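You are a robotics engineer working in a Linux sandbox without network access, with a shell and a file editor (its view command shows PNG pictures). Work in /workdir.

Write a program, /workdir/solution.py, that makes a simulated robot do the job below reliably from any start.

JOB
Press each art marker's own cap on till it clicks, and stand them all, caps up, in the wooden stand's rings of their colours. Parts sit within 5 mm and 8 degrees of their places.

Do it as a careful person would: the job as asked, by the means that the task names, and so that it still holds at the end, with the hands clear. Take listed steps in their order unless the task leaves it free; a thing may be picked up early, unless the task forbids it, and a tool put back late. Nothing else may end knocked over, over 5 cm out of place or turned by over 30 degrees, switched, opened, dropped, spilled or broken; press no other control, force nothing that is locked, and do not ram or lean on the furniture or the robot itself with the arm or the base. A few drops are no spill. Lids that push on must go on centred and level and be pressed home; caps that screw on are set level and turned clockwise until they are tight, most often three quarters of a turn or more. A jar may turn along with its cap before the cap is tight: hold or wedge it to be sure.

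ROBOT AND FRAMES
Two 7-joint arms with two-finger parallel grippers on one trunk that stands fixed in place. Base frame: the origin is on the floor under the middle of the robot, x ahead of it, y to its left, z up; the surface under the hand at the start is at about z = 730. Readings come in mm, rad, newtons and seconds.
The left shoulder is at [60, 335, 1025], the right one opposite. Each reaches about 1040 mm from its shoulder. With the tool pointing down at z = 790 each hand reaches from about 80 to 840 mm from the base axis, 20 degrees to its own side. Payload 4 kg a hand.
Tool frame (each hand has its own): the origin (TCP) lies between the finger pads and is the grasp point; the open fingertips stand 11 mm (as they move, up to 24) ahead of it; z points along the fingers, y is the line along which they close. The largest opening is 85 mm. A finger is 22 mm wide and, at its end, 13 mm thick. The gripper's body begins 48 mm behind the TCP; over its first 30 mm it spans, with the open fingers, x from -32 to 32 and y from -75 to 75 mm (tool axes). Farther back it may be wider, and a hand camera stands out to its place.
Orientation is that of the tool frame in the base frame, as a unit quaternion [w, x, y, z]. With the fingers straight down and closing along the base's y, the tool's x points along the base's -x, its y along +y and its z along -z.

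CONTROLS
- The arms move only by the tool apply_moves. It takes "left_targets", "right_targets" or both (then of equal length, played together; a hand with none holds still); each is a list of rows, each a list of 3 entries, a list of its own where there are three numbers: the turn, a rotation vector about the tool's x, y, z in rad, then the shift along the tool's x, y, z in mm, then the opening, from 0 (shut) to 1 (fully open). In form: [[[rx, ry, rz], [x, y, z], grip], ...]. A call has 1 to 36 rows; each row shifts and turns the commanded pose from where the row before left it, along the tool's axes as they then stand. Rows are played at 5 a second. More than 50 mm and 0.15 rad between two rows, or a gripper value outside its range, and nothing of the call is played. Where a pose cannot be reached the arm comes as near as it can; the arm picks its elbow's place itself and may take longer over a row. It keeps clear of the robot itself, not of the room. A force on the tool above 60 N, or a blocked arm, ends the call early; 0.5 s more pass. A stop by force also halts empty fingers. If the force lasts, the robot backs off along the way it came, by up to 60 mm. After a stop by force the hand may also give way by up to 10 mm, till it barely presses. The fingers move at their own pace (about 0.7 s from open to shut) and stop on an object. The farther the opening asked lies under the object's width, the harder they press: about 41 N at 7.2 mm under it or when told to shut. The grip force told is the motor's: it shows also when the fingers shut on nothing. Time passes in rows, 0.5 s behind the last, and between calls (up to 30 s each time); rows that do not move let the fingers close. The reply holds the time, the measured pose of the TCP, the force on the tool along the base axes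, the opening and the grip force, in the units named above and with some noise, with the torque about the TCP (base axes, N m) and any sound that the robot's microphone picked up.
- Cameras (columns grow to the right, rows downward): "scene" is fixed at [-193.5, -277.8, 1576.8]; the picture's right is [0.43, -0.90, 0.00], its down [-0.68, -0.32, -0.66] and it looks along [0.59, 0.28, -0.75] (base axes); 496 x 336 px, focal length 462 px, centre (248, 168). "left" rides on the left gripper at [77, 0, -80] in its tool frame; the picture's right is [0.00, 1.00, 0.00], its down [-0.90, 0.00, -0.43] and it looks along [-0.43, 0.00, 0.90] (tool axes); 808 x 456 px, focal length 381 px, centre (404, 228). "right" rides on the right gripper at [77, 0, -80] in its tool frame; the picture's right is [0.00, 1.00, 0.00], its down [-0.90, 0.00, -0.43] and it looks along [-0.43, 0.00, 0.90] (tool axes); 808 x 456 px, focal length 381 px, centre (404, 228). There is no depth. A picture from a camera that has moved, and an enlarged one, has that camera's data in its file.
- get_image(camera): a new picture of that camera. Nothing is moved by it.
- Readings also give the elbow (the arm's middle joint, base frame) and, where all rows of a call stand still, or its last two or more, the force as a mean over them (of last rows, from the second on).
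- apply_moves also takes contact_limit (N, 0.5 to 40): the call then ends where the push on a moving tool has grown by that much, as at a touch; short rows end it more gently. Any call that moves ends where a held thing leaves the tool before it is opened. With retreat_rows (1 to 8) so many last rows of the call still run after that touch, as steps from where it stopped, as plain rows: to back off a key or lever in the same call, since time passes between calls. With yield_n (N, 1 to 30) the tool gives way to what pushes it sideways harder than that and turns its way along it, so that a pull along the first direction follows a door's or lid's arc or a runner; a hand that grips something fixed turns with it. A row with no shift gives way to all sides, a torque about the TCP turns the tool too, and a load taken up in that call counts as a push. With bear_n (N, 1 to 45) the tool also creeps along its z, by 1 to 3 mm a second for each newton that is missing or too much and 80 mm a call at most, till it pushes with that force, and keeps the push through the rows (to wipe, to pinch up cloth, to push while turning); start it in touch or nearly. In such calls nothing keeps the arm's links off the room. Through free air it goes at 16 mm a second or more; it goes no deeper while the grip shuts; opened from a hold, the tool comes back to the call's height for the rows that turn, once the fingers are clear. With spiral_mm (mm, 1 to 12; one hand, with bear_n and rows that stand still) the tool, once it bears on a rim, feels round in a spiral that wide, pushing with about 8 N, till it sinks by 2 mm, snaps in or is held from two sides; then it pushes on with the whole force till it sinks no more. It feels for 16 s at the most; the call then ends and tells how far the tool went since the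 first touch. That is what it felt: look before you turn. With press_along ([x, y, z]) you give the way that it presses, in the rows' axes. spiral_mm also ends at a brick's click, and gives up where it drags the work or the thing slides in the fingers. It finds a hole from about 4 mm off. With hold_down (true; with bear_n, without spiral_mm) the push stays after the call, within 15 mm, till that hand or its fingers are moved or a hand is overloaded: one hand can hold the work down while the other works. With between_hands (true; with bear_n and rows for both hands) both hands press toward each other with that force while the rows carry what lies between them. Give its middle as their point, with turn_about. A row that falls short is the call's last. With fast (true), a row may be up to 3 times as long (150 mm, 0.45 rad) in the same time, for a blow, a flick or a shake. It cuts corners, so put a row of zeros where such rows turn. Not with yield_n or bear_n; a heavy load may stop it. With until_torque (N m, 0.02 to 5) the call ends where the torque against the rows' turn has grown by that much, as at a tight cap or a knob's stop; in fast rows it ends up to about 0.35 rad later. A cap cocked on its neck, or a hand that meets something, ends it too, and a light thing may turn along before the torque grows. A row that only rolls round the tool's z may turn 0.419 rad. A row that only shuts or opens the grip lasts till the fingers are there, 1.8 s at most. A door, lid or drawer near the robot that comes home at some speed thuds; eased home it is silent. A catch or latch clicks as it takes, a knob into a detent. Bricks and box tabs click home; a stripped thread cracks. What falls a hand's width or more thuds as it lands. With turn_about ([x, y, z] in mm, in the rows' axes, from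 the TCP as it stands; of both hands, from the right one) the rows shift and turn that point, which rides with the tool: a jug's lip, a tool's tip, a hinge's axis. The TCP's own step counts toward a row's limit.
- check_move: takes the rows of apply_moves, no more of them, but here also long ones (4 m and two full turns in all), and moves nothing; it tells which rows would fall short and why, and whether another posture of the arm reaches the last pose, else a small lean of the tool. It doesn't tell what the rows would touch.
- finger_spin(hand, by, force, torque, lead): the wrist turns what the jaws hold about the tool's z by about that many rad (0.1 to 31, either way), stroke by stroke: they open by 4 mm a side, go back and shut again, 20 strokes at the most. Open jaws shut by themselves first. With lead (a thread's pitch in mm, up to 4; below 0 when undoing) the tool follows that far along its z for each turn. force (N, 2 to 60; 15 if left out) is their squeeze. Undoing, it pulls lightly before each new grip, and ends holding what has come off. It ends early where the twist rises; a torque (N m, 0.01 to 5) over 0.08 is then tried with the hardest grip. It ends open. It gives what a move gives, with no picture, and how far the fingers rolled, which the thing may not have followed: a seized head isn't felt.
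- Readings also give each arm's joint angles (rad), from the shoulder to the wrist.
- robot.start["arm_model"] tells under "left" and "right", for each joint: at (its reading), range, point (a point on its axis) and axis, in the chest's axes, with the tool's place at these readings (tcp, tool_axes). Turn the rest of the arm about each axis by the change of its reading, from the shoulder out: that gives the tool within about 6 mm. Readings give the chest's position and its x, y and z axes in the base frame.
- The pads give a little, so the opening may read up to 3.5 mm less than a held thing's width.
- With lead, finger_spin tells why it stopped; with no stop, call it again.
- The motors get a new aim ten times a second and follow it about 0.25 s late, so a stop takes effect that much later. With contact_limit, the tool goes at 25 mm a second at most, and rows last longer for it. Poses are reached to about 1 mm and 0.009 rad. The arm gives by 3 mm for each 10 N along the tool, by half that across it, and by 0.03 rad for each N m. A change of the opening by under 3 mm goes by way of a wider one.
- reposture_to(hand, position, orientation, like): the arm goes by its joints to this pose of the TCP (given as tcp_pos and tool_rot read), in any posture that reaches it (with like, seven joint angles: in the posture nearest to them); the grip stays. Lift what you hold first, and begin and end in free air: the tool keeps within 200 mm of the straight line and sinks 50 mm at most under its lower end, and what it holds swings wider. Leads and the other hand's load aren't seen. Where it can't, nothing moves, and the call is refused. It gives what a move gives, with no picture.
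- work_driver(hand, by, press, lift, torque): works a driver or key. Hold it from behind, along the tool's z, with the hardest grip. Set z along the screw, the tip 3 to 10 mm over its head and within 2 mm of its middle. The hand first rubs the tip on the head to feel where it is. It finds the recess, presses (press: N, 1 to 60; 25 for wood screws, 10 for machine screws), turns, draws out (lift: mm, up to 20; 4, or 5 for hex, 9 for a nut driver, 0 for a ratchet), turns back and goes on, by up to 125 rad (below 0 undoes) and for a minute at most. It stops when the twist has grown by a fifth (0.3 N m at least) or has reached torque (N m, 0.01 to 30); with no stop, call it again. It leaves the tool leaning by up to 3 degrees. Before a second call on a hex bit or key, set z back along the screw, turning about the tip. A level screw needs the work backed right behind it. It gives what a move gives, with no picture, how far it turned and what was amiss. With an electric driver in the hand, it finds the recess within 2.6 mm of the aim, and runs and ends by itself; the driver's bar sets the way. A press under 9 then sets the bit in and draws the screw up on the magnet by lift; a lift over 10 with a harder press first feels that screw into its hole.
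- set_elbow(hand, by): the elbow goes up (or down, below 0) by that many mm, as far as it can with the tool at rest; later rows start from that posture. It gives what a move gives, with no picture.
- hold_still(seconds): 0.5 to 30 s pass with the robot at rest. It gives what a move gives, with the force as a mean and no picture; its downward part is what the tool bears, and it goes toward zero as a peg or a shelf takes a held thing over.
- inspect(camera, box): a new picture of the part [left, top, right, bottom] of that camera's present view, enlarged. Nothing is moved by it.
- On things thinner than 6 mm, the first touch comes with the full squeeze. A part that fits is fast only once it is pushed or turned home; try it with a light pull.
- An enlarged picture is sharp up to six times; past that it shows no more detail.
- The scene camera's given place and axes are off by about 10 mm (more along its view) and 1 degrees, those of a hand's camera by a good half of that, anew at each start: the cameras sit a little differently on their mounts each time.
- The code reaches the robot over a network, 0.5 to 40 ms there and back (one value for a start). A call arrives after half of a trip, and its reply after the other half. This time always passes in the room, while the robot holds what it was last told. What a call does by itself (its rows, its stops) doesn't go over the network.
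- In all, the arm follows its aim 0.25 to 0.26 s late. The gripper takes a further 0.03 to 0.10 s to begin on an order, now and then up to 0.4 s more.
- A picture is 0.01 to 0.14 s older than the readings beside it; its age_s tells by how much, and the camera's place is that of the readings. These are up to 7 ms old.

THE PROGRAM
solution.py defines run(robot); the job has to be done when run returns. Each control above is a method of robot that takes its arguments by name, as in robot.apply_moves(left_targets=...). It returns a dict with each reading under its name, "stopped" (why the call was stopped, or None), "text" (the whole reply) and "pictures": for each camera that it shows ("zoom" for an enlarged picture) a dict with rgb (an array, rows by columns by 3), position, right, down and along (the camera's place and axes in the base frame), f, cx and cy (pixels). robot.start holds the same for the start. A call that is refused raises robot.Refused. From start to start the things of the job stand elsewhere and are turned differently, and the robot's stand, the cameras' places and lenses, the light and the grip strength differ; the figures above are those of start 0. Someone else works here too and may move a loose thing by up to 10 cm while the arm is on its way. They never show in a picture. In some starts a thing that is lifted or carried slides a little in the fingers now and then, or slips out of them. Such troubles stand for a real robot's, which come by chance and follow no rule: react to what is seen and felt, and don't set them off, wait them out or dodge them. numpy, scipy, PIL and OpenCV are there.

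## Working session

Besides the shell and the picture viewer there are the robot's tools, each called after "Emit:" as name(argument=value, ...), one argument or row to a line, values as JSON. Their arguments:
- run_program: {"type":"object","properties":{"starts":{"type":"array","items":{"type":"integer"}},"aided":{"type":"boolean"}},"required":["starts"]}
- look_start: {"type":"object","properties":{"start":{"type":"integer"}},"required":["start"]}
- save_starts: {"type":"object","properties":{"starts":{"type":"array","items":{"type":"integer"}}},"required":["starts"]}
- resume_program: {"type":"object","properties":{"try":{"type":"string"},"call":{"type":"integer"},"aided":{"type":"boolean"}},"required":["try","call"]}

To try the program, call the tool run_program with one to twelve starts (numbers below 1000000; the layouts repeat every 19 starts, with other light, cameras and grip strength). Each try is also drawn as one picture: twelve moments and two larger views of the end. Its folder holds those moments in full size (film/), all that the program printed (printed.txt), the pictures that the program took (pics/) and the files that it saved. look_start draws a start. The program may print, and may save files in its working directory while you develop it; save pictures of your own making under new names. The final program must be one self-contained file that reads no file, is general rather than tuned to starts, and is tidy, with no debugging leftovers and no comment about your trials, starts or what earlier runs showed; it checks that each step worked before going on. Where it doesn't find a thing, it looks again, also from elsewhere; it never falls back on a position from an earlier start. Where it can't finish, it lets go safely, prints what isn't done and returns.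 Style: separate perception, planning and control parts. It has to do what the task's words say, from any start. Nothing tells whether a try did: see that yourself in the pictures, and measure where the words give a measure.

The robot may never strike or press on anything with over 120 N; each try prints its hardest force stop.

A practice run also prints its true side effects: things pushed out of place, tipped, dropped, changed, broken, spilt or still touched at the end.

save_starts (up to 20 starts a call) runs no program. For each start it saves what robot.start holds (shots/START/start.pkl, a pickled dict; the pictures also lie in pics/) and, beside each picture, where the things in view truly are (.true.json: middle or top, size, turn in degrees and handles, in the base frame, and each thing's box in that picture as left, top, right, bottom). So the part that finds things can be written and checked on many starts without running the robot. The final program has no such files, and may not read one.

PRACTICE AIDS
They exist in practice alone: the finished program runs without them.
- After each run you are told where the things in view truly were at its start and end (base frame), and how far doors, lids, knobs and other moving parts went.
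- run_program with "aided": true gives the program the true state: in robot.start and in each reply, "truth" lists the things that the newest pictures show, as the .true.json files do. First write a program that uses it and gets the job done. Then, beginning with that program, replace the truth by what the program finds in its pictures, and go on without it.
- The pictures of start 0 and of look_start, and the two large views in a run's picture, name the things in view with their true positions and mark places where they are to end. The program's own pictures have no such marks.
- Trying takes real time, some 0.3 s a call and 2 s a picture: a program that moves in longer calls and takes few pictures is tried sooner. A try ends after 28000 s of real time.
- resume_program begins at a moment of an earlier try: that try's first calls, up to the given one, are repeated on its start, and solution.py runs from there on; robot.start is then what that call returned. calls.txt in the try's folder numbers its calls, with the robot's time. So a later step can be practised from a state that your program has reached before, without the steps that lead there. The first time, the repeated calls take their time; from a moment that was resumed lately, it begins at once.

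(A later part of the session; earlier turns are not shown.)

```bash
cd /workdir/dev; cat src/b_see.py
```

```text
# ======================================================================================
# Perception
# ======================================================================================

WOOD, GREY, DARK, UNSEEN = range(len(COLOURS), len(COLOURS) + 4)
# Log ratios of red and blue to green, less those of the table: the colours, then wood and grey.
CHROMAS = np.array([[0.88, 0.18], [0.40, -0.66], [-0.12, -0.95], [-0.80, -0.40], [-1.10, 0.28],
                    [-0.48, 0.98], [0.15, 0.98], [0.22, 0.45], [0.02, -0.02], [-0.25, 0.28]],
                   np.float32)


def chroma(rgb):
    logs = np.log(rgb + 8.0)
    return logs[..., [0, 2]] - logs[..., [1]]


def table_chroma(rgb):
    """The table's colour in a picture that shows wood and grey things: the camera's colour cast."""
    samples = chroma(cv2.blur(rgb, (5, 5))[::4, ::4].astype(np.float32)).reshape(-1, 2)

    def near(centre, radius):
        return samples[np.linalg.norm(samples - centre, axis=1) < radius]

    centres = np.column_stack(combinations(np.arange(-0.1, 0.7, 0.04), np.arange(-0.7, 0.1, 0.04)))
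    centre = max(centres, key=lambda c: len(near(c, 0.08)) * len(near(c + CHROMAS[GREY], 0.1)) ** 0.5)
    for radius in (0.12, 0.08):
        centre = np.median(near(centre, radius), axis=0)
    return centre


def sample(image, pixels):
    pixels = pixels.astype(np.float32)
    return cv2.remap(image, pixels[..., 0], pixels[..., 1], cv2.INTER_LINEAR,
                     borderMode=cv2.BORDER_REPLICATE)


class Camera:
    """What has been learnt of a hand's camera: its colour cast and how it is off on its mount."""

    def __init__(self, picture):
        self.cast = table_chroma(picture["rgb"])
        self.turn, self.shift = np.eye(3), np.zeros(3)

    def set_mount(self, errors):
        self.turn, self.shift = turn(errors[:3]), errors[3:]


class Shot:
    """A picture of a hand's camera, with each pixel sorted into a colour class."""

    def __init__(self, picture, camera, tcp):
        self.camera = camera
        self.focal = picture["f"]
        self.centre = np.array([picture["cx"], picture["cy"]]) - 0.5
        self.axes = axes_from(picture["right"], picture["along"])
        tool_axes = axes_from(self.axes @ CAMERA_AXES[0], self.axes @ CAMERA_AXES[2])
        self.tool = Pose(np.asarray(tcp, float), tool_axes)
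        self.rgb = picture["rgb"].astype(np.float32)
        self.size = np.array(self.rgb.shape[1::-1])
        smooth = cv2.GaussianBlur(self.rgb, (0, 0), 0.8)
        self.value = smooth.max(axis=2)
        tint = chroma(smooth) - camera.cast
        self.classes = (tint @ CHROMAS.T - (CHROMAS ** 2).sum(axis=1) / 2).argmax(axis=2)
        wood = self.value[self.classes == WOOD]
        daylight = np.median(wood) if wood.size > 5000 else np.median(self.value)
        self.classes[(self.classes >= WOOD) & (self.value < 0.35 * daylight)] = DARK
        self.classes[(self.classes == GREY) & (self.value < 0.62 * daylight)] = DARK

    @property
    def eye(self):
        return self.tool.apply(CAMERA_PLACE) + self.axes @ self.camera.shift

    def project(self, points):
        seen = (points - self.eye) @ (self.axes @ self.camera.turn)
        return self.centre + self.focal * seen[..., :2] / np.maximum(seen[..., 2:], 1.0)

    def on_plane(self, pixel, height):
        ray = self.axes @ self.camera.turn @ np.append((pixel - self.centre) / self.focal, 1.0)
        return self.eye + ray * (height - self.eye[2]) / min(ray[2], -0.1)

    def classes_at(self, points):
        pixels = np.rint(self.project(points)).astype(int)
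        inside = ((pixels >= 0) & (pixels < self.size)).all(axis=-1)
        pixels = np.clip(pixels, 0, self.size - 1)
        return np.where(inside, self.classes[pixels[..., 1], pixels[..., 0]], UNSEEN)

    def patches(self, colour, height, least_area, most_area):
        """The middles of the patches of a colour, on the plane of the given height."""
        mask = (self.classes == COLOURS.index(colour)).astype(np.uint8)
        mask = cv2.morphologyEx(mask, cv2.MORPH_OPEN, np.ones((2, 2), np.uint8))
        _, _, stats, middles = cv2.connectedComponentsWithStats(mask)
        found = []
        for pixels, middle in zip(stats[1:, cv2.CC_STAT_AREA], middles[1:]):
            point = self.on_plane(middle, height)
            area = pixels * (np.linalg.norm(point - self.eye) / self.focal) ** 2
            if pixels >= 12 and least_area < area < most_area:
                found.append((area, point))
        return [point for _, point in sorted(found, key=lambda entry: -entry[0])]

    def edges(self, outline, reach):
        """Where the picture shows an outline: edge pixels, their normals, and which are valid."""
        pixels = self.project(outline.points)
        along = self.project(outline.points + 0.1 * outline.tangents) - pixels
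        normals = unit(along[:, ::-1] * [1, -1])
        outward = self.project(outline.points + 0.1 * outline.outwards) - pixels
        normals *= np.where((normals * outward).sum(axis=1) < 0, -1, 1)[:, None]
        steps = np.arange(-np.ceil(reach) - 3, np.ceil(reach) + 3.1, 0.5)
        lines = pixels[:, None] + steps[None, :, None] * normals[:, None]
        spots = np.clip(np.rint(lines).astype(int), 0, self.size - 1)
        classes = self.classes[spots[..., 1], spots[..., 0]]
        inside = (classes == outline.fills) * 1.0
        count = len(steps)
        contrast = np.mean([inside[:, 6 - k:count - 6 - k] - inside[:, 6 + k:count - 6 + k]
                            for k in (2, 3, 4, 5)], axis=0)
        colours = sample(self.rgb, lines)
        slope = np.linalg.norm(colours[:, 2:] - colours[:, :-2], axis=2)
        nearness = 1 - 0.3 * np.abs(steps[6:-6]) / reach
        best = (contrast.clip(0) ** 2 * np.sqrt(slope[:, 5:-5]) * nearness).argmax(axis=1)
        rows, window = np.arange(len(pixels)), np.arange(-3, 4)
        peak = slope[rows[:, None], best[:, None] + 5 + window]
        peak = (peak - 0.5 * peak.max(axis=1, keepdims=True)).clip(0)
        offsets = steps[best + 6] + 0.5 * (peak @ window) / (peak.sum(axis=1) + 1e-6)
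        found = pixels + offsets[:, None] * normals
        valid = (contrast[rows, best] > 0.6) & ((found > 4) & (found < self.size - 5)).all(axis=1)
        return found, normals, valid


@dataclass
class Outline:
    """Points on a thing's rim as a camera sees it, each with the class that lies inside it."""
    points: np.ndarray
    tangents: np.ndarray
    outwards: np.ndarray
    fills: np.ndarray

    @staticmethod
    def join(pieces):
        return Outline(*(np.concatenate([np.broadcast_to(piece[k], (len(piece[0]), width))
                                         for piece in pieces])
                         for k, width in enumerate((3, 3, 3, 1))))


def fit_outlines(model, spreads, reaches, start=0.0):
    """Finds the deviations, of the given spreads, that lay model(deviations) onto the edges seen.

    The model gives pairs of a shot and an outline. Blur may shift all edges a little outward.
    """
    spreads = np.append(spreads, 0.5)
    scaled = np.append(start / spreads[:-1], 0.0)
    for reach in reaches:
        seen = [shot.edges(outline, reach) for shot, outline in model((scaled * spreads)[:-1])]

        def residuals(values):
            *change, blur = values * spreads
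            miss = blur + np.concatenate([
                ((shot.project(outline.points) - found) * normals).sum(axis=1)[valid]
                for (shot, outline), (found, normals, valid) in zip(model(np.array(change)), seen)])
            return np.append(np.sign(miss) * np.sqrt(np.log1p((4 * miss / reach) ** 2)), values)

        scaled = least_squares(residuals, scaled, max_nfev=12, ftol=1e-3).x
    return (scaled * spreads)[:-1]


# ---- The stand ----

CIRCLE = level(np.arange(20) * np.pi / 10)


def stand_outline(stand):
    return Outline.join([(ring + RING_RADIUS * CIRCLE, np.cross(EZ, CIRCLE), CIRCLE, k)
                         for k, ring in enumerate(stand.pose.apply(RING_PLACES))])


def ring_shares(shot, rings):
    """For sets of eight ring centres: how much of each ring shows its colour, and only there."""
    own = np.arange(len(COLOURS))[:, None]
    on_ring = shot.classes_at(rings[..., None, :] + (RING_RADIUS + RING_INNER) / 2 * CIRCLE[::2])
    around = shot.classes_at(rings[..., None, :] + (RING_RADIUS + 5) * CIRCLE[::2])
    return (on_ring == own).mean(axis=-1) - (around == own).mean(axis=-1)


def refine_stand(shot, stand):
    def moved(change):
        return Stand(stand.x + change[0], stand.y + change[1], stand.heading + change[2])

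    change = fit_outlines(lambda change: [(shot, stand_outline(moved(change)))],
                          (5, 5, 0.1), (7, 3))
    return moved(change)


def find_stand(shot):
    """The stand, by laying the pattern of its rings over patches of their colours, or None."""
    headings = rad(np.arange(0, 360, 2.0))
    patterns = np.einsum("hij,kj->hki", turns(EZ, headings), RING_PLACES)
    best_score, best = 0.0, None
    for k, colour in enumerate(COLOURS):
        for point in shot.patches(colour, TABLE + RING_PLACES[k, 2], 150, 1200)[:6]:
            middles = point - patterns[:, k]
            scores = ring_shares(shot, middles[:, None] + patterns).sum(axis=1)
            h = scores.argmax()
            if scores[h] > best_score:
                best_score, best = scores[h], Stand(*middles[h, :2], headings[h])
    if best is None:
        return None
    stand = refine_stand(shot, best)
    shares = ring_shares(shot, stand.pose.apply(RING_PLACES))
    return stand if shares.sum() > 3.0 and np.sum(shares > 0.35) >= 4 else None


# ---- The cameras' mounts ----

def pad_outline(tool):
    """The rims of the two pads of the fully open fingers."""
    tip, inner, outer, half = 10.8, 42.4, 50.7, 9.7
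    rims = (([half, inner + 1.5, tip], [half, outer - 1.5, tip], EZ),
            ([half - 2, inner, tip], [2 - half, inner, tip], EZ - EY),
            ([-half, inner, tip - 3], [-half, inner, tip - 25], -EX - EY),
            ([half, outer, tip - 1.5], [half, outer, tip - 7], EY))
    pieces = []
    for mirror in ([1, 1, 1], [1, -1, 1]):
        for first, last, outward in rims:
            points = tool.apply(np.linspace(first, last, 6) * mirror)
            pieces.append((points, unit(points[-1] - points[0]), tool.R @ (outward * mirror), DARK))
    return Outline.join(pieces)


def rough_mount(shots):
    """The shift of a camera that best lays the pads' rims onto the fingers in its pictures."""
    steps = np.arange(-21.0, 21.1, 1.5)
    shifts = np.column_stack(combinations(steps, steps, steps))
    scores = np.zeros(len(shifts))
    for shot in shots:
        rims = pad_outline(shot.tool)
        points = rims.points[::2] - (shifts @ shot.axes.T)[:, None]
        margin = 1.3 * unit(rims.outwards[::2])
        scores += ((shot.classes_at(points - margin) == DARK)
                   & (shot.classes_at(points + margin) < DARK)).sum(axis=1)
    return shifts[scores.argmax()]


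def calibrate(camera, shots):
    """Sets a camera's mount from its view of its own fingers and of the stand's rings.

    Returns whether the pictures confirm the result.
    """
    camera.set_mount(np.zeros(6))
    start = np.append(np.zeros(3), rough_mount(shots))
    camera.set_mount(start)
    sights = [(shot, find_stand(shot)) for shot in shots]
    sights = [(shot, stand) for shot, stand in sights if stand]
    first = sights[0][1] if sights else None
    sights = [shot for shot, stand in sights
              if np.hypot(stand.x - first.x, stand.y - first.y) < 14
              and abs(wrap(stand.heading - first.heading)) < rad(4)]

    def model(change):
        camera.set_mount(start + change[:6])
        pairs = [(shot, pad_outline(shot.tool)) for shot in shots]
        if sights:
            rings = stand_outline(Stand(first.x + change[6], first.y + change[7],
                                        first.heading + change[8]))
            rings.points = rings.points + change[9] * EZ
            pairs += [(shot, rings) for shot in sights]
        return pairs

    change = fit_outlines(model, [0.007] * 3 + [3] * 3 + [10, 10, 0.1, 3], (10, 6, 3, 3))
    camera.set_mount(start + change[:6])
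    agreements = []
    for shot in shots:
        rims = pad_outline(shot.tool)
        found, _, valid = shot.edges(rims, 3)
        near = np.linalg.norm(found - shot.project(rims.points), axis=1) < 1.2
        agreements.append(np.mean(valid & near))
    return max(agreements) > 0.65


# ---- Markers and caps ----

OWN = -1
# Stretches that a rod shows whichever way its label is turned: from, to, radius and class.
STRETCHES = {
    MARKER: [(2, 20, BARREL_RADIUS, OWN), (89.5, 98.5, BARREL_RADIUS, OWN), (102, 112, 6.4, GREY),
             (118, 124, 4.1, GREY)],
    CAP: [(2, 20, CAP_RADIUS, OWN), (23, 40, CAP_RADIUS, OWN)],
    CAPPED: [(2, 20, BARREL_RADIUS, OWN), (102, 119, CAP_RADIUS, OWN), (122, 140, CAP_RADIUS, OWN)]}
# Where its own colour ends: station, direction, radius, and the radius of what comes next.
RIMS = {MARKER: [(0, -1, 7.0, 0), (BARREL_LENGTH, 1, 7.3, 6.4), (126, -1, 2.2, 3.8)],
        CAP: [(0, -1, 8.6, 0), (LENGTH[CAP], 1, 8.9, 0)],
        CAPPED: [(0, -1, 7.0, 0), (LENGTH[CAPPED], 1, 8.6, 0)]}


def facing_frame(origins, axes, eye):
    """For rods: the directions across them toward the eye and sideways, and the eye's distance."""
    toward = eye - origins
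    toward = toward - (toward * axes).sum(axis=-1, keepdims=True) * axes
    return unit(toward), np.cross(axes, unit(toward)), np.linalg.norm(toward, axis=-1)


def rod_outline(rod, eye):
    own = COLOURS.index(rod.colour)
    near, aside, distance = facing_frame(rod.origin, rod.axis, eye)
    pieces = []
    for first, last, radius, fill in STRETCHES[rod.kind]:
        limb = np.arccos(min(radius / distance, 1.0))
        for side in (-1, 1):
            outward = np.cos(limb) * near + side * np.sin(limb) * aside
            pieces.append((rod.at(np.linspace(first, last, 5)) + radius * outward, rod.axis, outward,
                           own if fill == OWN else fill))
    angles = np.linspace(-0.8, 0.8, 7)[:, None]
    spokes = np.cos(angles) * near + np.sin(angles) * aside
    for station, direction, radius, next_radius in RIMS[rod.kind]:
        centre = rod.at(station)
        if direction * (eye - centre) @ rod.axis > 0:
            radius = next_radius or -radius
        pieces.append((centre + radius * spokes, np.cross(rod.axis, spokes), direction * rod.axis, own))
    return Outline.join(pieces)


def rod_scores(shot, colour, kind, origins, axes, partly_hidden=False):
    """How well rods with these origins and axes match the picture; 1 is a full match."""
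    own, radius = COLOURS.index(colour), RADIUS[kind]
    near, aside, _ = facing_frame(origins, axes, shot.eye)

    def share(wanted, stations, sideways, toward):
        """The share of some probes, laid out in each rod's frame, that show the wanted classes."""
        stations, sideways = combinations(stations, sideways)
        points = ((origins + np.reshape(toward, (-1, 1)) * near)[:, None]
                  + stations[:, None] * axes[:, None] + sideways[:, None] * aside[:, None])
        weights = np.zeros(UNSEEN + 1)
        weights[[DARK, UNSEEN]] = 0.8 if partly_hidden else 0.0
        weights[wanted] = 1.0
        return weights[shot.classes_at(points)].mean(axis=1)

    foreign = [k for k in range(UNSEEN) if k != own]
    score = np.ones(len(origins))
    for first, last, girth, fill in STRETCHES[kind]:
        stations = np.linspace(first + 1, last - 1, 3)
        inside = share(own if fill == OWN else fill, stations, np.array([-0.7, 0, 0.7]) * girth,
                       0.7 * girth)
        score *= 0.15 + 0.85 * inside
        if fill == OWN:
            for side in (-1, 1):
                score *= 0.6 + 0.4 * share(foreign, stations, [side * (girth + 2.5)], 0.0)
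    for station, direction, girth, next_radius in RIMS[kind]:
        if not next_radius:
            faces = direction * ((shot.eye - origins - station * axes) * axes).sum(axis=1) > 0
            score *= 0.4 + 0.6 * share(foreign, [station + 3 * direction], (-2, 2),
                                       np.where(faces, -girth - 1, girth + 1))
    if kind == MARKER:
        score *= 0.6 + 0.4 * share(own, (128, 130), (0,), 1.0)
    if kind != CAP:
        score *= 0.4 + 0.6 * share([own, GREY], np.arange(26, 87, 12), (-2.5, 2.5), radius - 0.5)
    return score


def rod_score(shot, rod, partly_hidden=False):
    return rod_scores(shot, rod.colour, rod.kind, rod.origin[None], rod.axis[None],
                      partly_hidden)[0]


def match_rod(shot, guess, pivot, shifts, tilts, least_score=0.3):
    """A partly hidden rod near a guess, or None.

    Shifts (three) and tilts (two, about the pivot) are vectors as long as their likely errors.
    """
    shifts, tilts = np.array(shifts), np.array(tilts)

    def moved(changes):
        R = turn(changes[..., 3:] @ tilts)
        return pivot + R @ (guess.origin - pivot) + changes[..., :3] @ shifts, R @ guess.axis

    lever = np.linalg.norm([guess.origin - pivot, guess.end - pivot], axis=1).max()
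    sizes = np.append(np.linalg.norm(shifts, axis=1), lever * np.linalg.norm(tilts, axis=1))
    counts = np.minimum(sizes, 9).astype(int)
    grid = np.column_stack(combinations(*(np.arange(-n, n + 1) * 2.5 / max(n, 1) for n in counts)))
    grid = grid[np.linalg.norm(grid, axis=1) < 3.3]
    scores = rod_scores(shot, guess.colour, guess.kind, *moved(grid), partly_hidden=True)
    start = grid[(scores * np.exp(-0.02 * (grid ** 2).sum(axis=1))).argmax()]
    scale = shot.focal / guess.distance_to(shot.eye)
    change = fit_outlines(lambda c: [(shot, rod_outline(guess.placed(*moved(c)), shot.eye))],
                          np.ones(5), (max(3 * scale, 4), max(1.5 * scale, 3), 3), start)
    rod = guess.placed(*moved(change))
    return rod if rod_score(shot, rod, partly_hidden=True) > least_score else None


def lying_height(kind):
    return TABLE + (BARREL_RADIUS if kind == MARKER else CAP_RADIUS if kind == CAP else 8.3)


def refine_lying(shot, rod):
    def moved(change):
        axis = level(heading_of(rod.axis) + change[2])
        middle = rod.middle + np.append(change[:2], 0.0)
        return rod.placed(middle - LENGTH[rod.kind] / 2 * axis, axis)

    scale = shot.focal / np.linalg.norm(rod.middle - shot.eye)
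    change = fit_outlines(lambda change: [(shot, rod_outline(moved(change), shot.eye))],
                          (4, 4, 0.15), (max(3, 4 * scale), 3))
    return moved(change)


def find_lying(shot, colour, kind):
    """The marker, cap or capped marker of a colour that lies on the table, or None.

    A cap's two ends are not told apart.
    """
    length = LENGTH[kind]
    if kind == CAP:
        sweep = combinations(rad(np.arange(0, 180, 10)), (-4, 0, 4), (-3, 0, 3))
    else:
        sweep = combinations(rad(np.arange(0, 360, 5)), np.arange(-60, 61, 6), (0,))
    nudges = combinations(rad(np.arange(-5, 5.1, 1.25)), (-4, -2, 0, 2, 4), np.arange(-3, 4))

    def best_of(middle, heading, changes):
        axes = level(heading + changes[0])
        middles = middle + changes[1][:, None] * axes + changes[2][:, None] * np.cross(EZ, axes)
        scores = rod_scores(shot, colour, kind, middles - length / 2 * axes, axes)
        k = scores.argmax()
        return scores[k], middles[k], heading + changes[0][k]

    matches = [best_of(*best_of(point, 0.0, sweep)[1:], nudges)
               for point in shot.patches(colour, lying_height(kind), 150, 3500)[:6]]
    score, middle, heading = max(matches, key=lambda match: match[0], default=(0, None, None))
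    if score < 0.5:
        return None
    axis = level(heading)
    return refine_lying(shot, Rod(colour, kind, middle - length / 2 * axis, axis))


def find_held(shot, guess):
    """A rod in the fingers of the hand that took the picture, in that tool's frame, or None."""
    axis = unit(guess.axis * [1, 0, 1])
    guess = guess.placed(guess.middle * [1, 0, 1] - LENGTH[guess.kind] / 2 * axis, axis)
    rod, closing = guess.carried(shot.tool), shot.tool.R[:, 1]
    across = np.cross(rod.axis, closing)
    seen = match_rod(shot, rod, shot.tool.apply(14 * EZ), (7 * rod.axis, 2.5 * across, 0.6 * closing),
                     (0.12 * closing, 0.008 * across))
    return seen and seen.carried(shot.tool.inverse())


def find_offered(shot, guess, closing):
    """A rod that the other hand holds out, its fingers closing this way, or None."""
    across = np.cross(guess.axis, closing)
    return match_rod(shot, guess, guess.at(BARREL_LENGTH), (3 * guess.axis, 4 * across, 1.9 * closing),
                     (0.06 * closing, 0.009 * across))


def find_standing(shot, seat):
    """The capped marker that stands in its seat, or None."""
    return match_rod(shot, seat, seat.at(HOLE_DEPTH), (3 * EZ, EX, EY), (0.025 * EX, 0.025 * EY), 0.02)


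def shows_mouth(shot, cap):
    """Whether the end of a cap that faces the camera is hollow."""
    end, outward = (cap.end, cap.axis) if (shot.eye - cap.middle) @ cap.axis > 0 else (
        cap.origin, -cap.axis)
    spokes = CIRCLE @ np.roll(axes_from(outward, shot.eye - end), -1, axis=1).T
    middle, rim = (sample(shot.value, shot.project(end + radius * spokes)[None])
                   for radius in (3.5, CAP_RADIUS - 1.0))
    return np.median(middle) < 0.7 * np.median(rim)


def find_clutter(shot, rod):
    """Points of the other things that lie on the table round a rod."""
    steps = np.arange(-110.0, 110.1, 2.0)
    grid = rod.middle + np.stack(np.meshgrid(steps, steps, [0.0]), axis=-1)[:, :, 0]
    classes = shot.classes_at(grid)
    grey = (classes == GREY).astype(np.uint8)
    floor = cv2.dilate(cv2.erode(grey, np.ones((12, 12))), np.ones((22, 22)))
    filled = (classes < WOOD) | (grey > floor)
    filled &= rod.distance_to(grid) > RADIUS[rod.kind] + 5
    filled = cv2.morphologyEx(filled.astype(np.uint8), cv2.MORPH_OPEN, np.ones((3, 3)))
    return grid[filled > cv2.erode(filled, np.ones((3, 3)))]
```

```bash
cd /workdir/dev; cat src/c_plan.py; cat src/d_control.py
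```

```text
# ======================================================================================
# Planning
# ======================================================================================

SHOULDERS = {hand: np.array([60.0, 335.0 * SIDE[hand], 1025.0]) for hand in HANDS}
UPPER_ARM, FOREARM, WRIST_TO_TCP = 420.8, 314.4, 309.5
SWIVEL = rad(30)
TRAVEL_HEIGHT, HANGING_HEIGHT = 990.0, 1065.0
HAND_FOR = {MARKER: "left", CAPPED: "left", CAP: "right"}
# Where the camera is at a grasp: its heading from that of the rod. Capping needs the first.
FACING, BACKWARD, LENGTHWISE = (0.0,), (np.pi,), (np.pi / 2, -np.pi / 2)
CAP_GRIP_DEPTH, CAP_OPENING = 20.0, 26.0


# ---- The arms ----

def arm_shape(hand, pose, swivel):
    """Elbow and wrist, from the shoulder, with the elbow swung out so far from its highest place."""
    wrist = pose.backed(WRIST_TO_TCP).p - SHOULDERS[hand]
    distance = np.linalg.norm(wrist, axis=-1, keepdims=True)
    line = wrist / distance
    along = np.clip((UPPER_ARM ** 2 - FOREARM ** 2) / distance / 2 + distance / 2, 0, UPPER_ARM)
    off_line = (np.cos(swivel) * unit(EZ - line * line[..., 2:])
                + np.sin(swivel) * SIDE[hand] * unit(np.cross(EZ, line)))
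    return along * line + np.sqrt(UPPER_ARM ** 2 - along ** 2) * off_line, wrist


def wrist_state(hand, pose, swivel):
    """The wrist's distance from the shoulder, its bend and its roll."""
    elbow, wrist = arm_shape(hand, pose, swivel)
    forearm = np.einsum("...ji,...j->...i", pose.R, unit(elbow - wrist))
    return (np.linalg.norm(wrist, axis=-1), np.arccos(-forearm[..., 2]),
            np.arctan2(SIDE[hand] * forearm[..., 1], -forearm[..., 0]))


def easy_posture(hand, pose):
    """Joint angles that give a pose with the elbow somewhat out, and that elbow's place."""
    elbow, wrist = arm_shape(hand, pose, SWIVEL)
    upper, fore = unit(elbow), unit(wrist - elbow)
    bend = np.arccos(np.clip(upper @ fore, -1, 1))
    at_shoulder = axes_from(unit(fore - np.cos(bend) * upper), upper)
    at_wrist = (at_shoulder @ turn(bend * EY)).T @ pose.R @ turn(np.pi * EZ)
    first, last = (Rotation.from_matrix(R).as_euler("ZYZ") for R in (at_shoulder, at_wrist))
    signs = np.array([-SIDE[hand], 1, SIDE[hand], 1, SIDE[hand], 1, SIDE[hand]])
    return signs * np.concatenate([first, [bend], last]), SHOULDERS[hand] + elbow


def ease(hand, pose):
    """How easily an arm takes a pose: 1 is far from all of its limits, below 0 is out of reach."""
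    margins = [np.ones(pose.p.shape[:-1])]
    for swivel in SWIVEL + rad([-15, 0, 15]):
        distance, bend, roll = wrist_state(hand, pose, swivel)
        margins += [(distance - 255) / 50, (725 - distance) / 50, (bend - 0.2) / 0.3,
                    (2.0 - bend) / 0.3, (2.95 - np.abs(roll)) / 0.4]
    return np.min(margins, axis=0)


def lean_and_spin(hand, pose, roll):
    """The tool's lean from the vertical, and its spin counted as the wrist winds to this roll."""
    z = pose.R[:, 2]
    lean = unit(np.cross(-EZ, z)) * np.arccos(np.clip(-z[2], -1, 1))
    spin = heading_of(-turn(lean).T @ pose.R[:, 0])
    about = heading_of(pose.p - SHOULDERS[hand]) + SIDE[hand] * (np.pi - roll)
    return np.append(lean, about + wrap(spin - about))


def plan_path(hand, start, roll, goals, step):
    """Poses, a row apart, on straight lines through the goals, that do not overwind the wrist."""
    path, attitude = [start], lean_and_spin(hand, start, roll)
    for goal in goals:
        start = path[-1]
        change = lean_and_spin(hand, goal, wrist_state(hand, goal, SWIVEL)[2]) - attitude
        if np.linalg.norm(turn_vector(goal.R @ start.R.T)) < 0.3:
            change[3] = wrap(change[3])
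        count = int(max(np.linalg.norm(goal.p - start.p) / step, np.linalg.norm(change) / 0.12)) + 1
        for share in np.arange(1, count + 1) / count:
            between = attitude + share * change
            path.append(Pose(start.p + share * (goal.p - start.p),
                             turn(between[:3]) @ turn(between[3] * EZ) @ DOWN))
        attitude = attitude + change
    return path


# ---- The gripper and what is in its way ----

def fingertip(opening):
    return np.interp(opening, (0, 26, 55, 85), (24.0, 23.7, 20.5, 11.0))


def clearance(poses, opening, obstacles):
    """For each pose, the least gap between the hand and obstacles given as rows x, y, z, radius."""
    near = np.linalg.norm(obstacles[:, :2] - poses.p[:, :2].mean(axis=0), axis=1) < 190
    obstacles = obstacles[near]
    x, y, z = np.moveaxis((obstacles[:, :3] - poses.p[:, None]) @ poses.R, -1, 0)
    half = opening / 2
    half_width = np.interp(-z, (-3, 27, 65), (half + 13, half + 31, max(half + 40, 68)))
    half_depth = np.interp(-z, (-3, 15), (11, 19))
    fingers = np.max([np.abs(y) - half_width, np.abs(x) - half_depth, z - fingertip(opening)], 0)
    body = np.maximum(np.hypot(x, y) - 42, z + 48)
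    camera = np.max([np.abs(x - 78) - 32, np.abs(y) - 25, z + 68], axis=0)
    return (np.min([fingers, body, camera], axis=0) - obstacles[:, 3]).min(axis=1, initial=100.0)


def stand_obstacles(stand, standing):
    """The rims of the stand's tiers and the markers that stand in it."""
    length, width = STAND_HALF
    points = []
    for top, (near, far) in zip(TIER_HEIGHTS, ((-width, 0), (0, width))):
        corners = np.array([[-length, near, top], [length, near, top], [length, far, top],
                            [-length, far, top], [-length, near, top]])
        points += [np.linspace(a, b, int(np.linalg.norm(b - a) / 6), endpoint=False)
                   for a, b in zip(corners, corners[1:])]
    rows = [spheres(stand.pose.apply(np.concatenate(points)), 0.0)]
    rows += [spheres(stand.seat(colour).at(np.arange(43.0, 140.0, 8.0)), CAP_RADIUS)
             for colour in standing]
    return np.concatenate(rows)


def spheres(points, radius):
    return np.column_stack([points, np.full(len(points), radius)])


# ---- Grasps ----

@dataclass
class Grasp:
    hand: str
    pose: Pose
    opening: float
    width: float
    gap: float
    feasible: bool


def plan_grasp(hand, rod, sides, obstacles):
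    """The best grasp from above of a lying rod, with the fingertips down on the table."""
    lengthwise = sides == LENGTHWISE
    width = LENGTH[CAP] if lengthwise else 2 * (CAP_RADIUS if rod.kind == CAP else BARREL_RADIUS)
    opening = width + 8.0
    stations = (21.0,) if rod.kind == CAP else (66.0, 56.0, 76.0)
    side, station, pitch, roll = combinations(sides, stations, rad(np.arange(-25, 26, 5)),
                                              rad(np.arange(-15, 16, 5)))
    R = (axes_from(level(heading_of(rod.axis) + side), -EZ) @ turns(EX, roll) @ turns(EY, pitch))
    lowest_corner = 11 * np.abs(R[:, 2, 0]) + (opening / 2 + 8) * np.abs(R[:, 2, 1])
    bite = (rod.middle[2] - TABLE - lowest_corner) / -R[:, 2, 2]
    poses = Pose(rod.at(station) + (bite - fingertip(opening))[:, None] * R[:, :, 2], R)
    gaps, eases = clearance(poses, opening, obstacles), ease(hand, poses)
    feasible = (gaps > 1.0) & (eases > 0) & (bite > 2.5)
    # Leaning the hand back toward the robot keeps it off whatever stands behind the work.
    scores = (100 * feasible + 2 * np.minimum(gaps, 8) + 6 * eases + 2 * np.minimum(bite, 4.5)
              + 8 * np.minimum(R[:, 0, 2], 0.25) - 6 * np.abs(roll) - 2 * np.abs(pitch)
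              - 0.1 * np.abs(station - stations[0]))
    k = scores.argmax()
    return Grasp(hand, poses[k], opening, width, gaps[k], bool(feasible[k]))


def grasp_choices(rod):
    """The hands and sides from which a rod may be taken, the most useful first."""
    own = HAND_FOR[rod.kind]
    ways = (FACING, BACKWARD, LENGTHWISE) if rod.kind == CAP else (FACING, BACKWARD)
    return [(hand, sides) for hand in (own, OTHER[own]) for sides in ways]


def next_colour(colours, lying, stand, standing):
    """The colour whose marker, once it stands, is least in the way of the things still to be taken."""
    def room_left(colour):
        obstacles = stand_obstacles(stand, standing + [colour])
        near = [rod for rod in lying if rod.colour != colour
                and rod.distance_to(stand.ring(colour)) < 150]
        return min([7.0] + [plan_grasp(HAND_FOR[rod.kind], rod, FACING, obstacles).gap
                            for rod in near])

    return max(colours, key=room_left)


def pose_holding(held, goal, closing):
    """The tool pose or poses that put a held rod on a goal, with the fingers closing this way."""
    R = axes_from(goal.axis, closing) @ axes_from(held.axis, EY).T
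    return Pose(goal.origin - R @ held.origin, R)


def plan_lay_down(hand, held, is_free, around, obstacles):
    """A free place on the table for a held rod from which it is easy to take, and the tool's pose."""
    steps = np.arange(-200.0, 200.1, 20.0)
    dx, dy, heading = combinations(steps, steps, rad(np.arange(-90, 91, 15)))
    length, axes = LENGTH[held.kind], level(heading)
    middles = np.column_stack([around[0] + dx, around[1] + dy,
                               np.full(len(dx), lying_height(held.kind))])
    along, aside = combinations(np.arange(-length / 2 - 35, length / 2 + 46, 9.0),
                                np.arange(-36.0, 37.0, 9.0))
    probes = (middles[:, None] + along[:, None] * axes[:, None]
              + aside[:, None] * np.cross(EZ, axes)[:, None])
    facing = axes_from(axes, -EZ)
    R = facing @ axes_from(held.axis, EZ).T
    poses = Pose(middles - R @ held.middle, R)
    retake = Pose(middles + 16 * EZ, facing)
    scores = (30 * is_free(probes).mean(axis=1) + ease(hand, poses)
              + ease(HAND_FOR[held.kind], retake) - np.hypot(dx, dy) / 400 - 0.2 * np.abs(heading))
    for k in np.argsort(-scores)[:2000]:
        if clearance(poses[[k]], 50.0, obstacles)[0] > 15 and ease(hand, poses[k]) > 0:
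            return held.carried(poses[k]), poses[k]
    return None, None


# ---- Looking ----

def plan_view(hand, target, distance, heading):
    """A pose that shows a target from this far, with the camera on about the heading's side."""
    spin, lean_x, lean_y = combinations(rad(np.arange(-60, 61, 20)), rad(np.arange(-30, 31, 10)),
                                        rad(np.arange(-30, 31, 10)))
    R = turn(np.outer(lean_x, EX) + np.outer(lean_y, EY)) @ axes_from(level(heading + spin), -EZ)
    places = target - R @ (CAMERA_PLACE + distance * unit([-0.3, 0.0, 0.95]))
    places[:, 2] = np.maximum(places[:, 2], TRAVEL_HEIGHT)
    poses = Pose(places, R)
    return poses[(4 * np.minimum(ease(hand, poses), 0.7) - np.abs(spin)
                  - 2 * np.hypot(lean_x, lean_y)).argmax()]


def keep_in_view(pose, target):
    """The pose, moved toward its camera's side as far as is needed to have a target in the picture."""
    x, _, z = pose.inverse().apply(target) - CAMERA_PLACE
    return pose.shifted(max(x + 0.15 * z, 0.0) * unit(pose.R[:, 0] * [1, 1, 0]))


# ---- Capping, handing over and standing up ----

def meeting_point(stand):
    """Where the hands meet: in the air beside the stand, over the side where the caps lie."""
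    return np.array([np.clip(stand.x - 30, 350, 560), np.clip(stand.y - 190, -260, -60), 960.0])


def plan_capping(marker, cap, stand, gap):
    """Poses of both hands that hold marker and cap in line, this far apart, from two sides."""
    axis = unit([-0.66, -0.6, -0.45])
    level_closing = unit(np.cross(-EZ, axis))
    nib = meeting_point(stand) + 40 * axis
    return {"left": pose_holding(marker, marker.placed(nib - LENGTH[MARKER] * axis, axis),
                                 turn(rad(45) * axis) @ level_closing),
            "right": pose_holding(cap, cap.placed(nib + (gap + LENGTH[CAP]) * axis, -axis),
                                  turn(rad(-45) * axis) @ -level_closing)}


def plan_offer(capped, stand):
    """The left hand's pose that holds the cap's end up toward the right hand."""
    axis = unit([0.0, -1.0, 1.2])
    origin = meeting_point(stand) - BARREL_LENGTH * axis + 30 * EZ
    return pose_holding(capped, capped.placed(origin, axis), -EX)


def hanging(colour, tilt):
    """A capped marker held by the end of its cap, with its tail tilted toward the camera."""
    axis = -np.array([np.sin(tilt), 0.0, np.cos(tilt)])
    cap_end = fingertip(0) * EZ + CAP_GRIP_DEPTH * axis
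    return Rod(colour, CAPPED, cap_end - LENGTH[CAPPED] * axis, axis)


def plan_takeover(wanted, capped):
    """The right hand's easiest closing direction that keeps its camera off that of the left hand."""
    closings = turns(capped.axis, rad(np.arange(-40, 41, 10))) @ np.cross(capped.axis, EX)
    eases = ease("right", pose_holding(wanted, capped, -closings))
    return -closings[(eases - 0.02 * np.abs(np.arange(-4, 5))).argmax()]


def plan_insertion(held, stand, standing):
    """A score, and the right hand's closing direction, for lowering a held marker into its ring."""
    seat, obstacles = stand.seat(held.colour), stand_obstacles(stand, standing)
    closings = level(rad(np.arange(0, 360, 5)))
    seated = pose_holding(held, seat, closings)
    entering = seated.shifted((HOLE_DEPTH + 15) * EZ)
    eases = np.minimum(ease("right", seated), ease("right", entering))
    gaps = clearance(seated, CAP_OPENING, obstacles)
    eyes = entering.p + entering.R @ CAMERA_PLACE
    sight = stand.ring(held.colour) + np.multiply.outer(np.linspace(0.2, 0.8, 13),
                                                        eyes - stand.ring(held.colour))
    sight_gaps = np.min([np.full(len(eyes), 25.0)]
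                        + [stand.seat(colour).distance_to(sight).min(axis=0)
                           for colour in standing], axis=0)
    scores = 10 * eases + np.minimum(gaps, 12) + 0.2 * sight_gaps - 50 * ((eases < 0) | (gaps < 2))
    return scores.max(), closings[scores.argmax()]


def choose_hanging(colour, stand, standing):
    """How the marker should hang in the right hand: as straight as reach and room allow."""
    return max((hanging(colour, tilt) for tilt in rad([5, 12, 19, 26])),
               key=lambda held: plan_insertion(held, stand, standing)[0] - 6 * abs(held.axis[0]))


def plan_over_ring(held, stand, closing):
    """The pose that has the tail over its ring and above all caps, leaning if reach needs it."""
    tail = np.append(stand.ring(held.colour)[:2], HANGING_HEIGHT - LENGTH[CAPPED] - 4)
    inward = unit((SHOULDERS["right"] - tail) * [1, 1, 0])
    poses = [pose_holding(held, held.placed(tail, EZ + np.tan(lean) * inward), closing)
             for lean in rad(np.arange(0, 29, 4))]
    return max(poses, key=lambda pose: min(ease("right", pose), 0.3))
# ======================================================================================
# Control
# ======================================================================================

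FAST, SLOW, CREEP = 45.0, 12.0, 3.0
ROWS_A_CALL = 36


class Mishap(Exception):
    """A step did not work."""


class Arms:
    """Moves the hands from where they are measured to be, and takes their pictures."""

    def __init__(self, robot):
        self.robot = robot
        self.reading = robot.start
        self.sounds = ""
        self.openings = {hand: FULL_OPENING for hand in HANDS}
        self.cameras = {}

    def pose(self, hand):
        w, x, y, z = self.reading[hand + "_tool_rot"]
        return Pose(np.array(self.reading[hand + "_tcp_pos"], float),
                    Rotation.from_quat([x, y, z, w]).as_matrix())

    def width(self, hand):
        return self.reading[hand + "_width"]

    def look(self, hand):
        picture = self.robot.get_image(camera=hand)["pictures"][hand]
        if hand not in self.cameras:
            self.cameras[hand] = Camera(picture)
        return Shot(picture, self.cameras[hand], self.pose(hand).p)

    def wait(self, seconds):
        self.reading = self.robot.hold_still(seconds=seconds)

    def _row(self, hand, start, end):
        return [turn_vector(start.R.T @ end.R).tolist(), (start.R.T @ (end.p - start.p)).tolist(),
                self.openings[hand] / FULL_OPENING]

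    def _still(self, hand):
        return [[0.0] * 3, [0.0] * 3, self.openings[hand] / FULL_OPENING]

    def _rows(self, hand, goals, step):
        roll = self.reading[hand + "_joint angles"][6]
        path = plan_path(hand, self.pose(hand), roll, goals, step)
        return [self._row(hand, start, end) for start, end in zip(path, path[1:])]

    def _play(self, rows, **options):
        """Plays rows for one hand or both. Returns why they ended early, or None."""
        count = max(len(own) for own in rows.values())
        rows = {hand: own + [self._still(hand)] * (count - len(own)) for hand, own in rows.items()}
        for first in range(0, count, ROWS_A_CALL):
            targets = {hand + "_targets": own[first:first + ROWS_A_CALL]
                       for hand, own in rows.items()}
            try:
                self.reading = self.robot.apply_moves(**targets, **options)
            except self.robot.Refused as refusal:
                return str(refusal)
            self.sounds += str(self.reading.get("heard") or "")
            if self.reading["stopped"]:
                return self.reading["stopped"]
            if "out of reach" in self.reading["text"]:
                return "out of reach"
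        return None

    def move(self, paths, step=FAST):
        """Takes one hand or both through lists of poses in free air, and lets them come to rest."""
        trouble = self._play({hand: self._rows(hand, goals, step) + [self._still(hand)]
                              for hand, goals in paths.items()})
        if trouble:
            raise Mishap(f"a move ended early: {trouble}")

    def relax(self, hand):
        """Brings an arm back to an easy posture where its elbow has strayed. The tool stays."""
        pose = self.pose(hand)
        angles, elbow = easy_posture(hand, pose)
        strayed = (np.linalg.norm(elbow - self.reading[hand + "_elbow"]) > 70
                   or np.abs(angles - self.reading[hand + "_joint angles"]).max() > 1.2)
        if strayed and np.abs(angles).max() < 3.0:
            try:
                self.reading = self.robot.reposture_to(
                    hand=hand, position=pose.p.tolist(), like=angles.tolist(),
                    orientation=list(self.reading[hand + "_tool_rot"]))
            except self.robot.Refused:
                return

    def settle(self, hand, goal, step=FAST, point=np.zeros(3)):
        """Moves a hand to a pose, till a point that rides with the tool is just where it should be."""
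        for _ in range(4):
            if np.linalg.norm(self.pose(hand).apply(point) - goal.apply(point)) < 0.6:
                return
            self.move({hand: [goal]}, step)

    def feel(self, hand, shift, force, step=CREEP):
        """Shifts a hand till it meets this force. Returns whether it did."""
        rows = self._rows(hand, [self.pose(hand).shifted(shift)], step)
        trouble = self._play({hand: rows}, contact_limit=force)
        if trouble and "force" not in trouble:
            raise Mishap(f"a move ended early: {trouble}")
        return bool(trouble)

    def search_hole(self, hand, force):
        """Presses down with a held thing and feels round for the hole under it."""
        self._play({hand: [self._still(hand)] * 2}, bear_n=force, spiral_mm=5,
                   press_along=(self.pose(hand).R.T @ -EZ).tolist())

    def set_opening(self, hand, opening):
        """Opens or shuts the fingers. Returns the width that they then have."""
        self.openings[hand] = float(opening)
        self._play({hand: [self._still(hand)] * 2})
        return self.width(hand)
```

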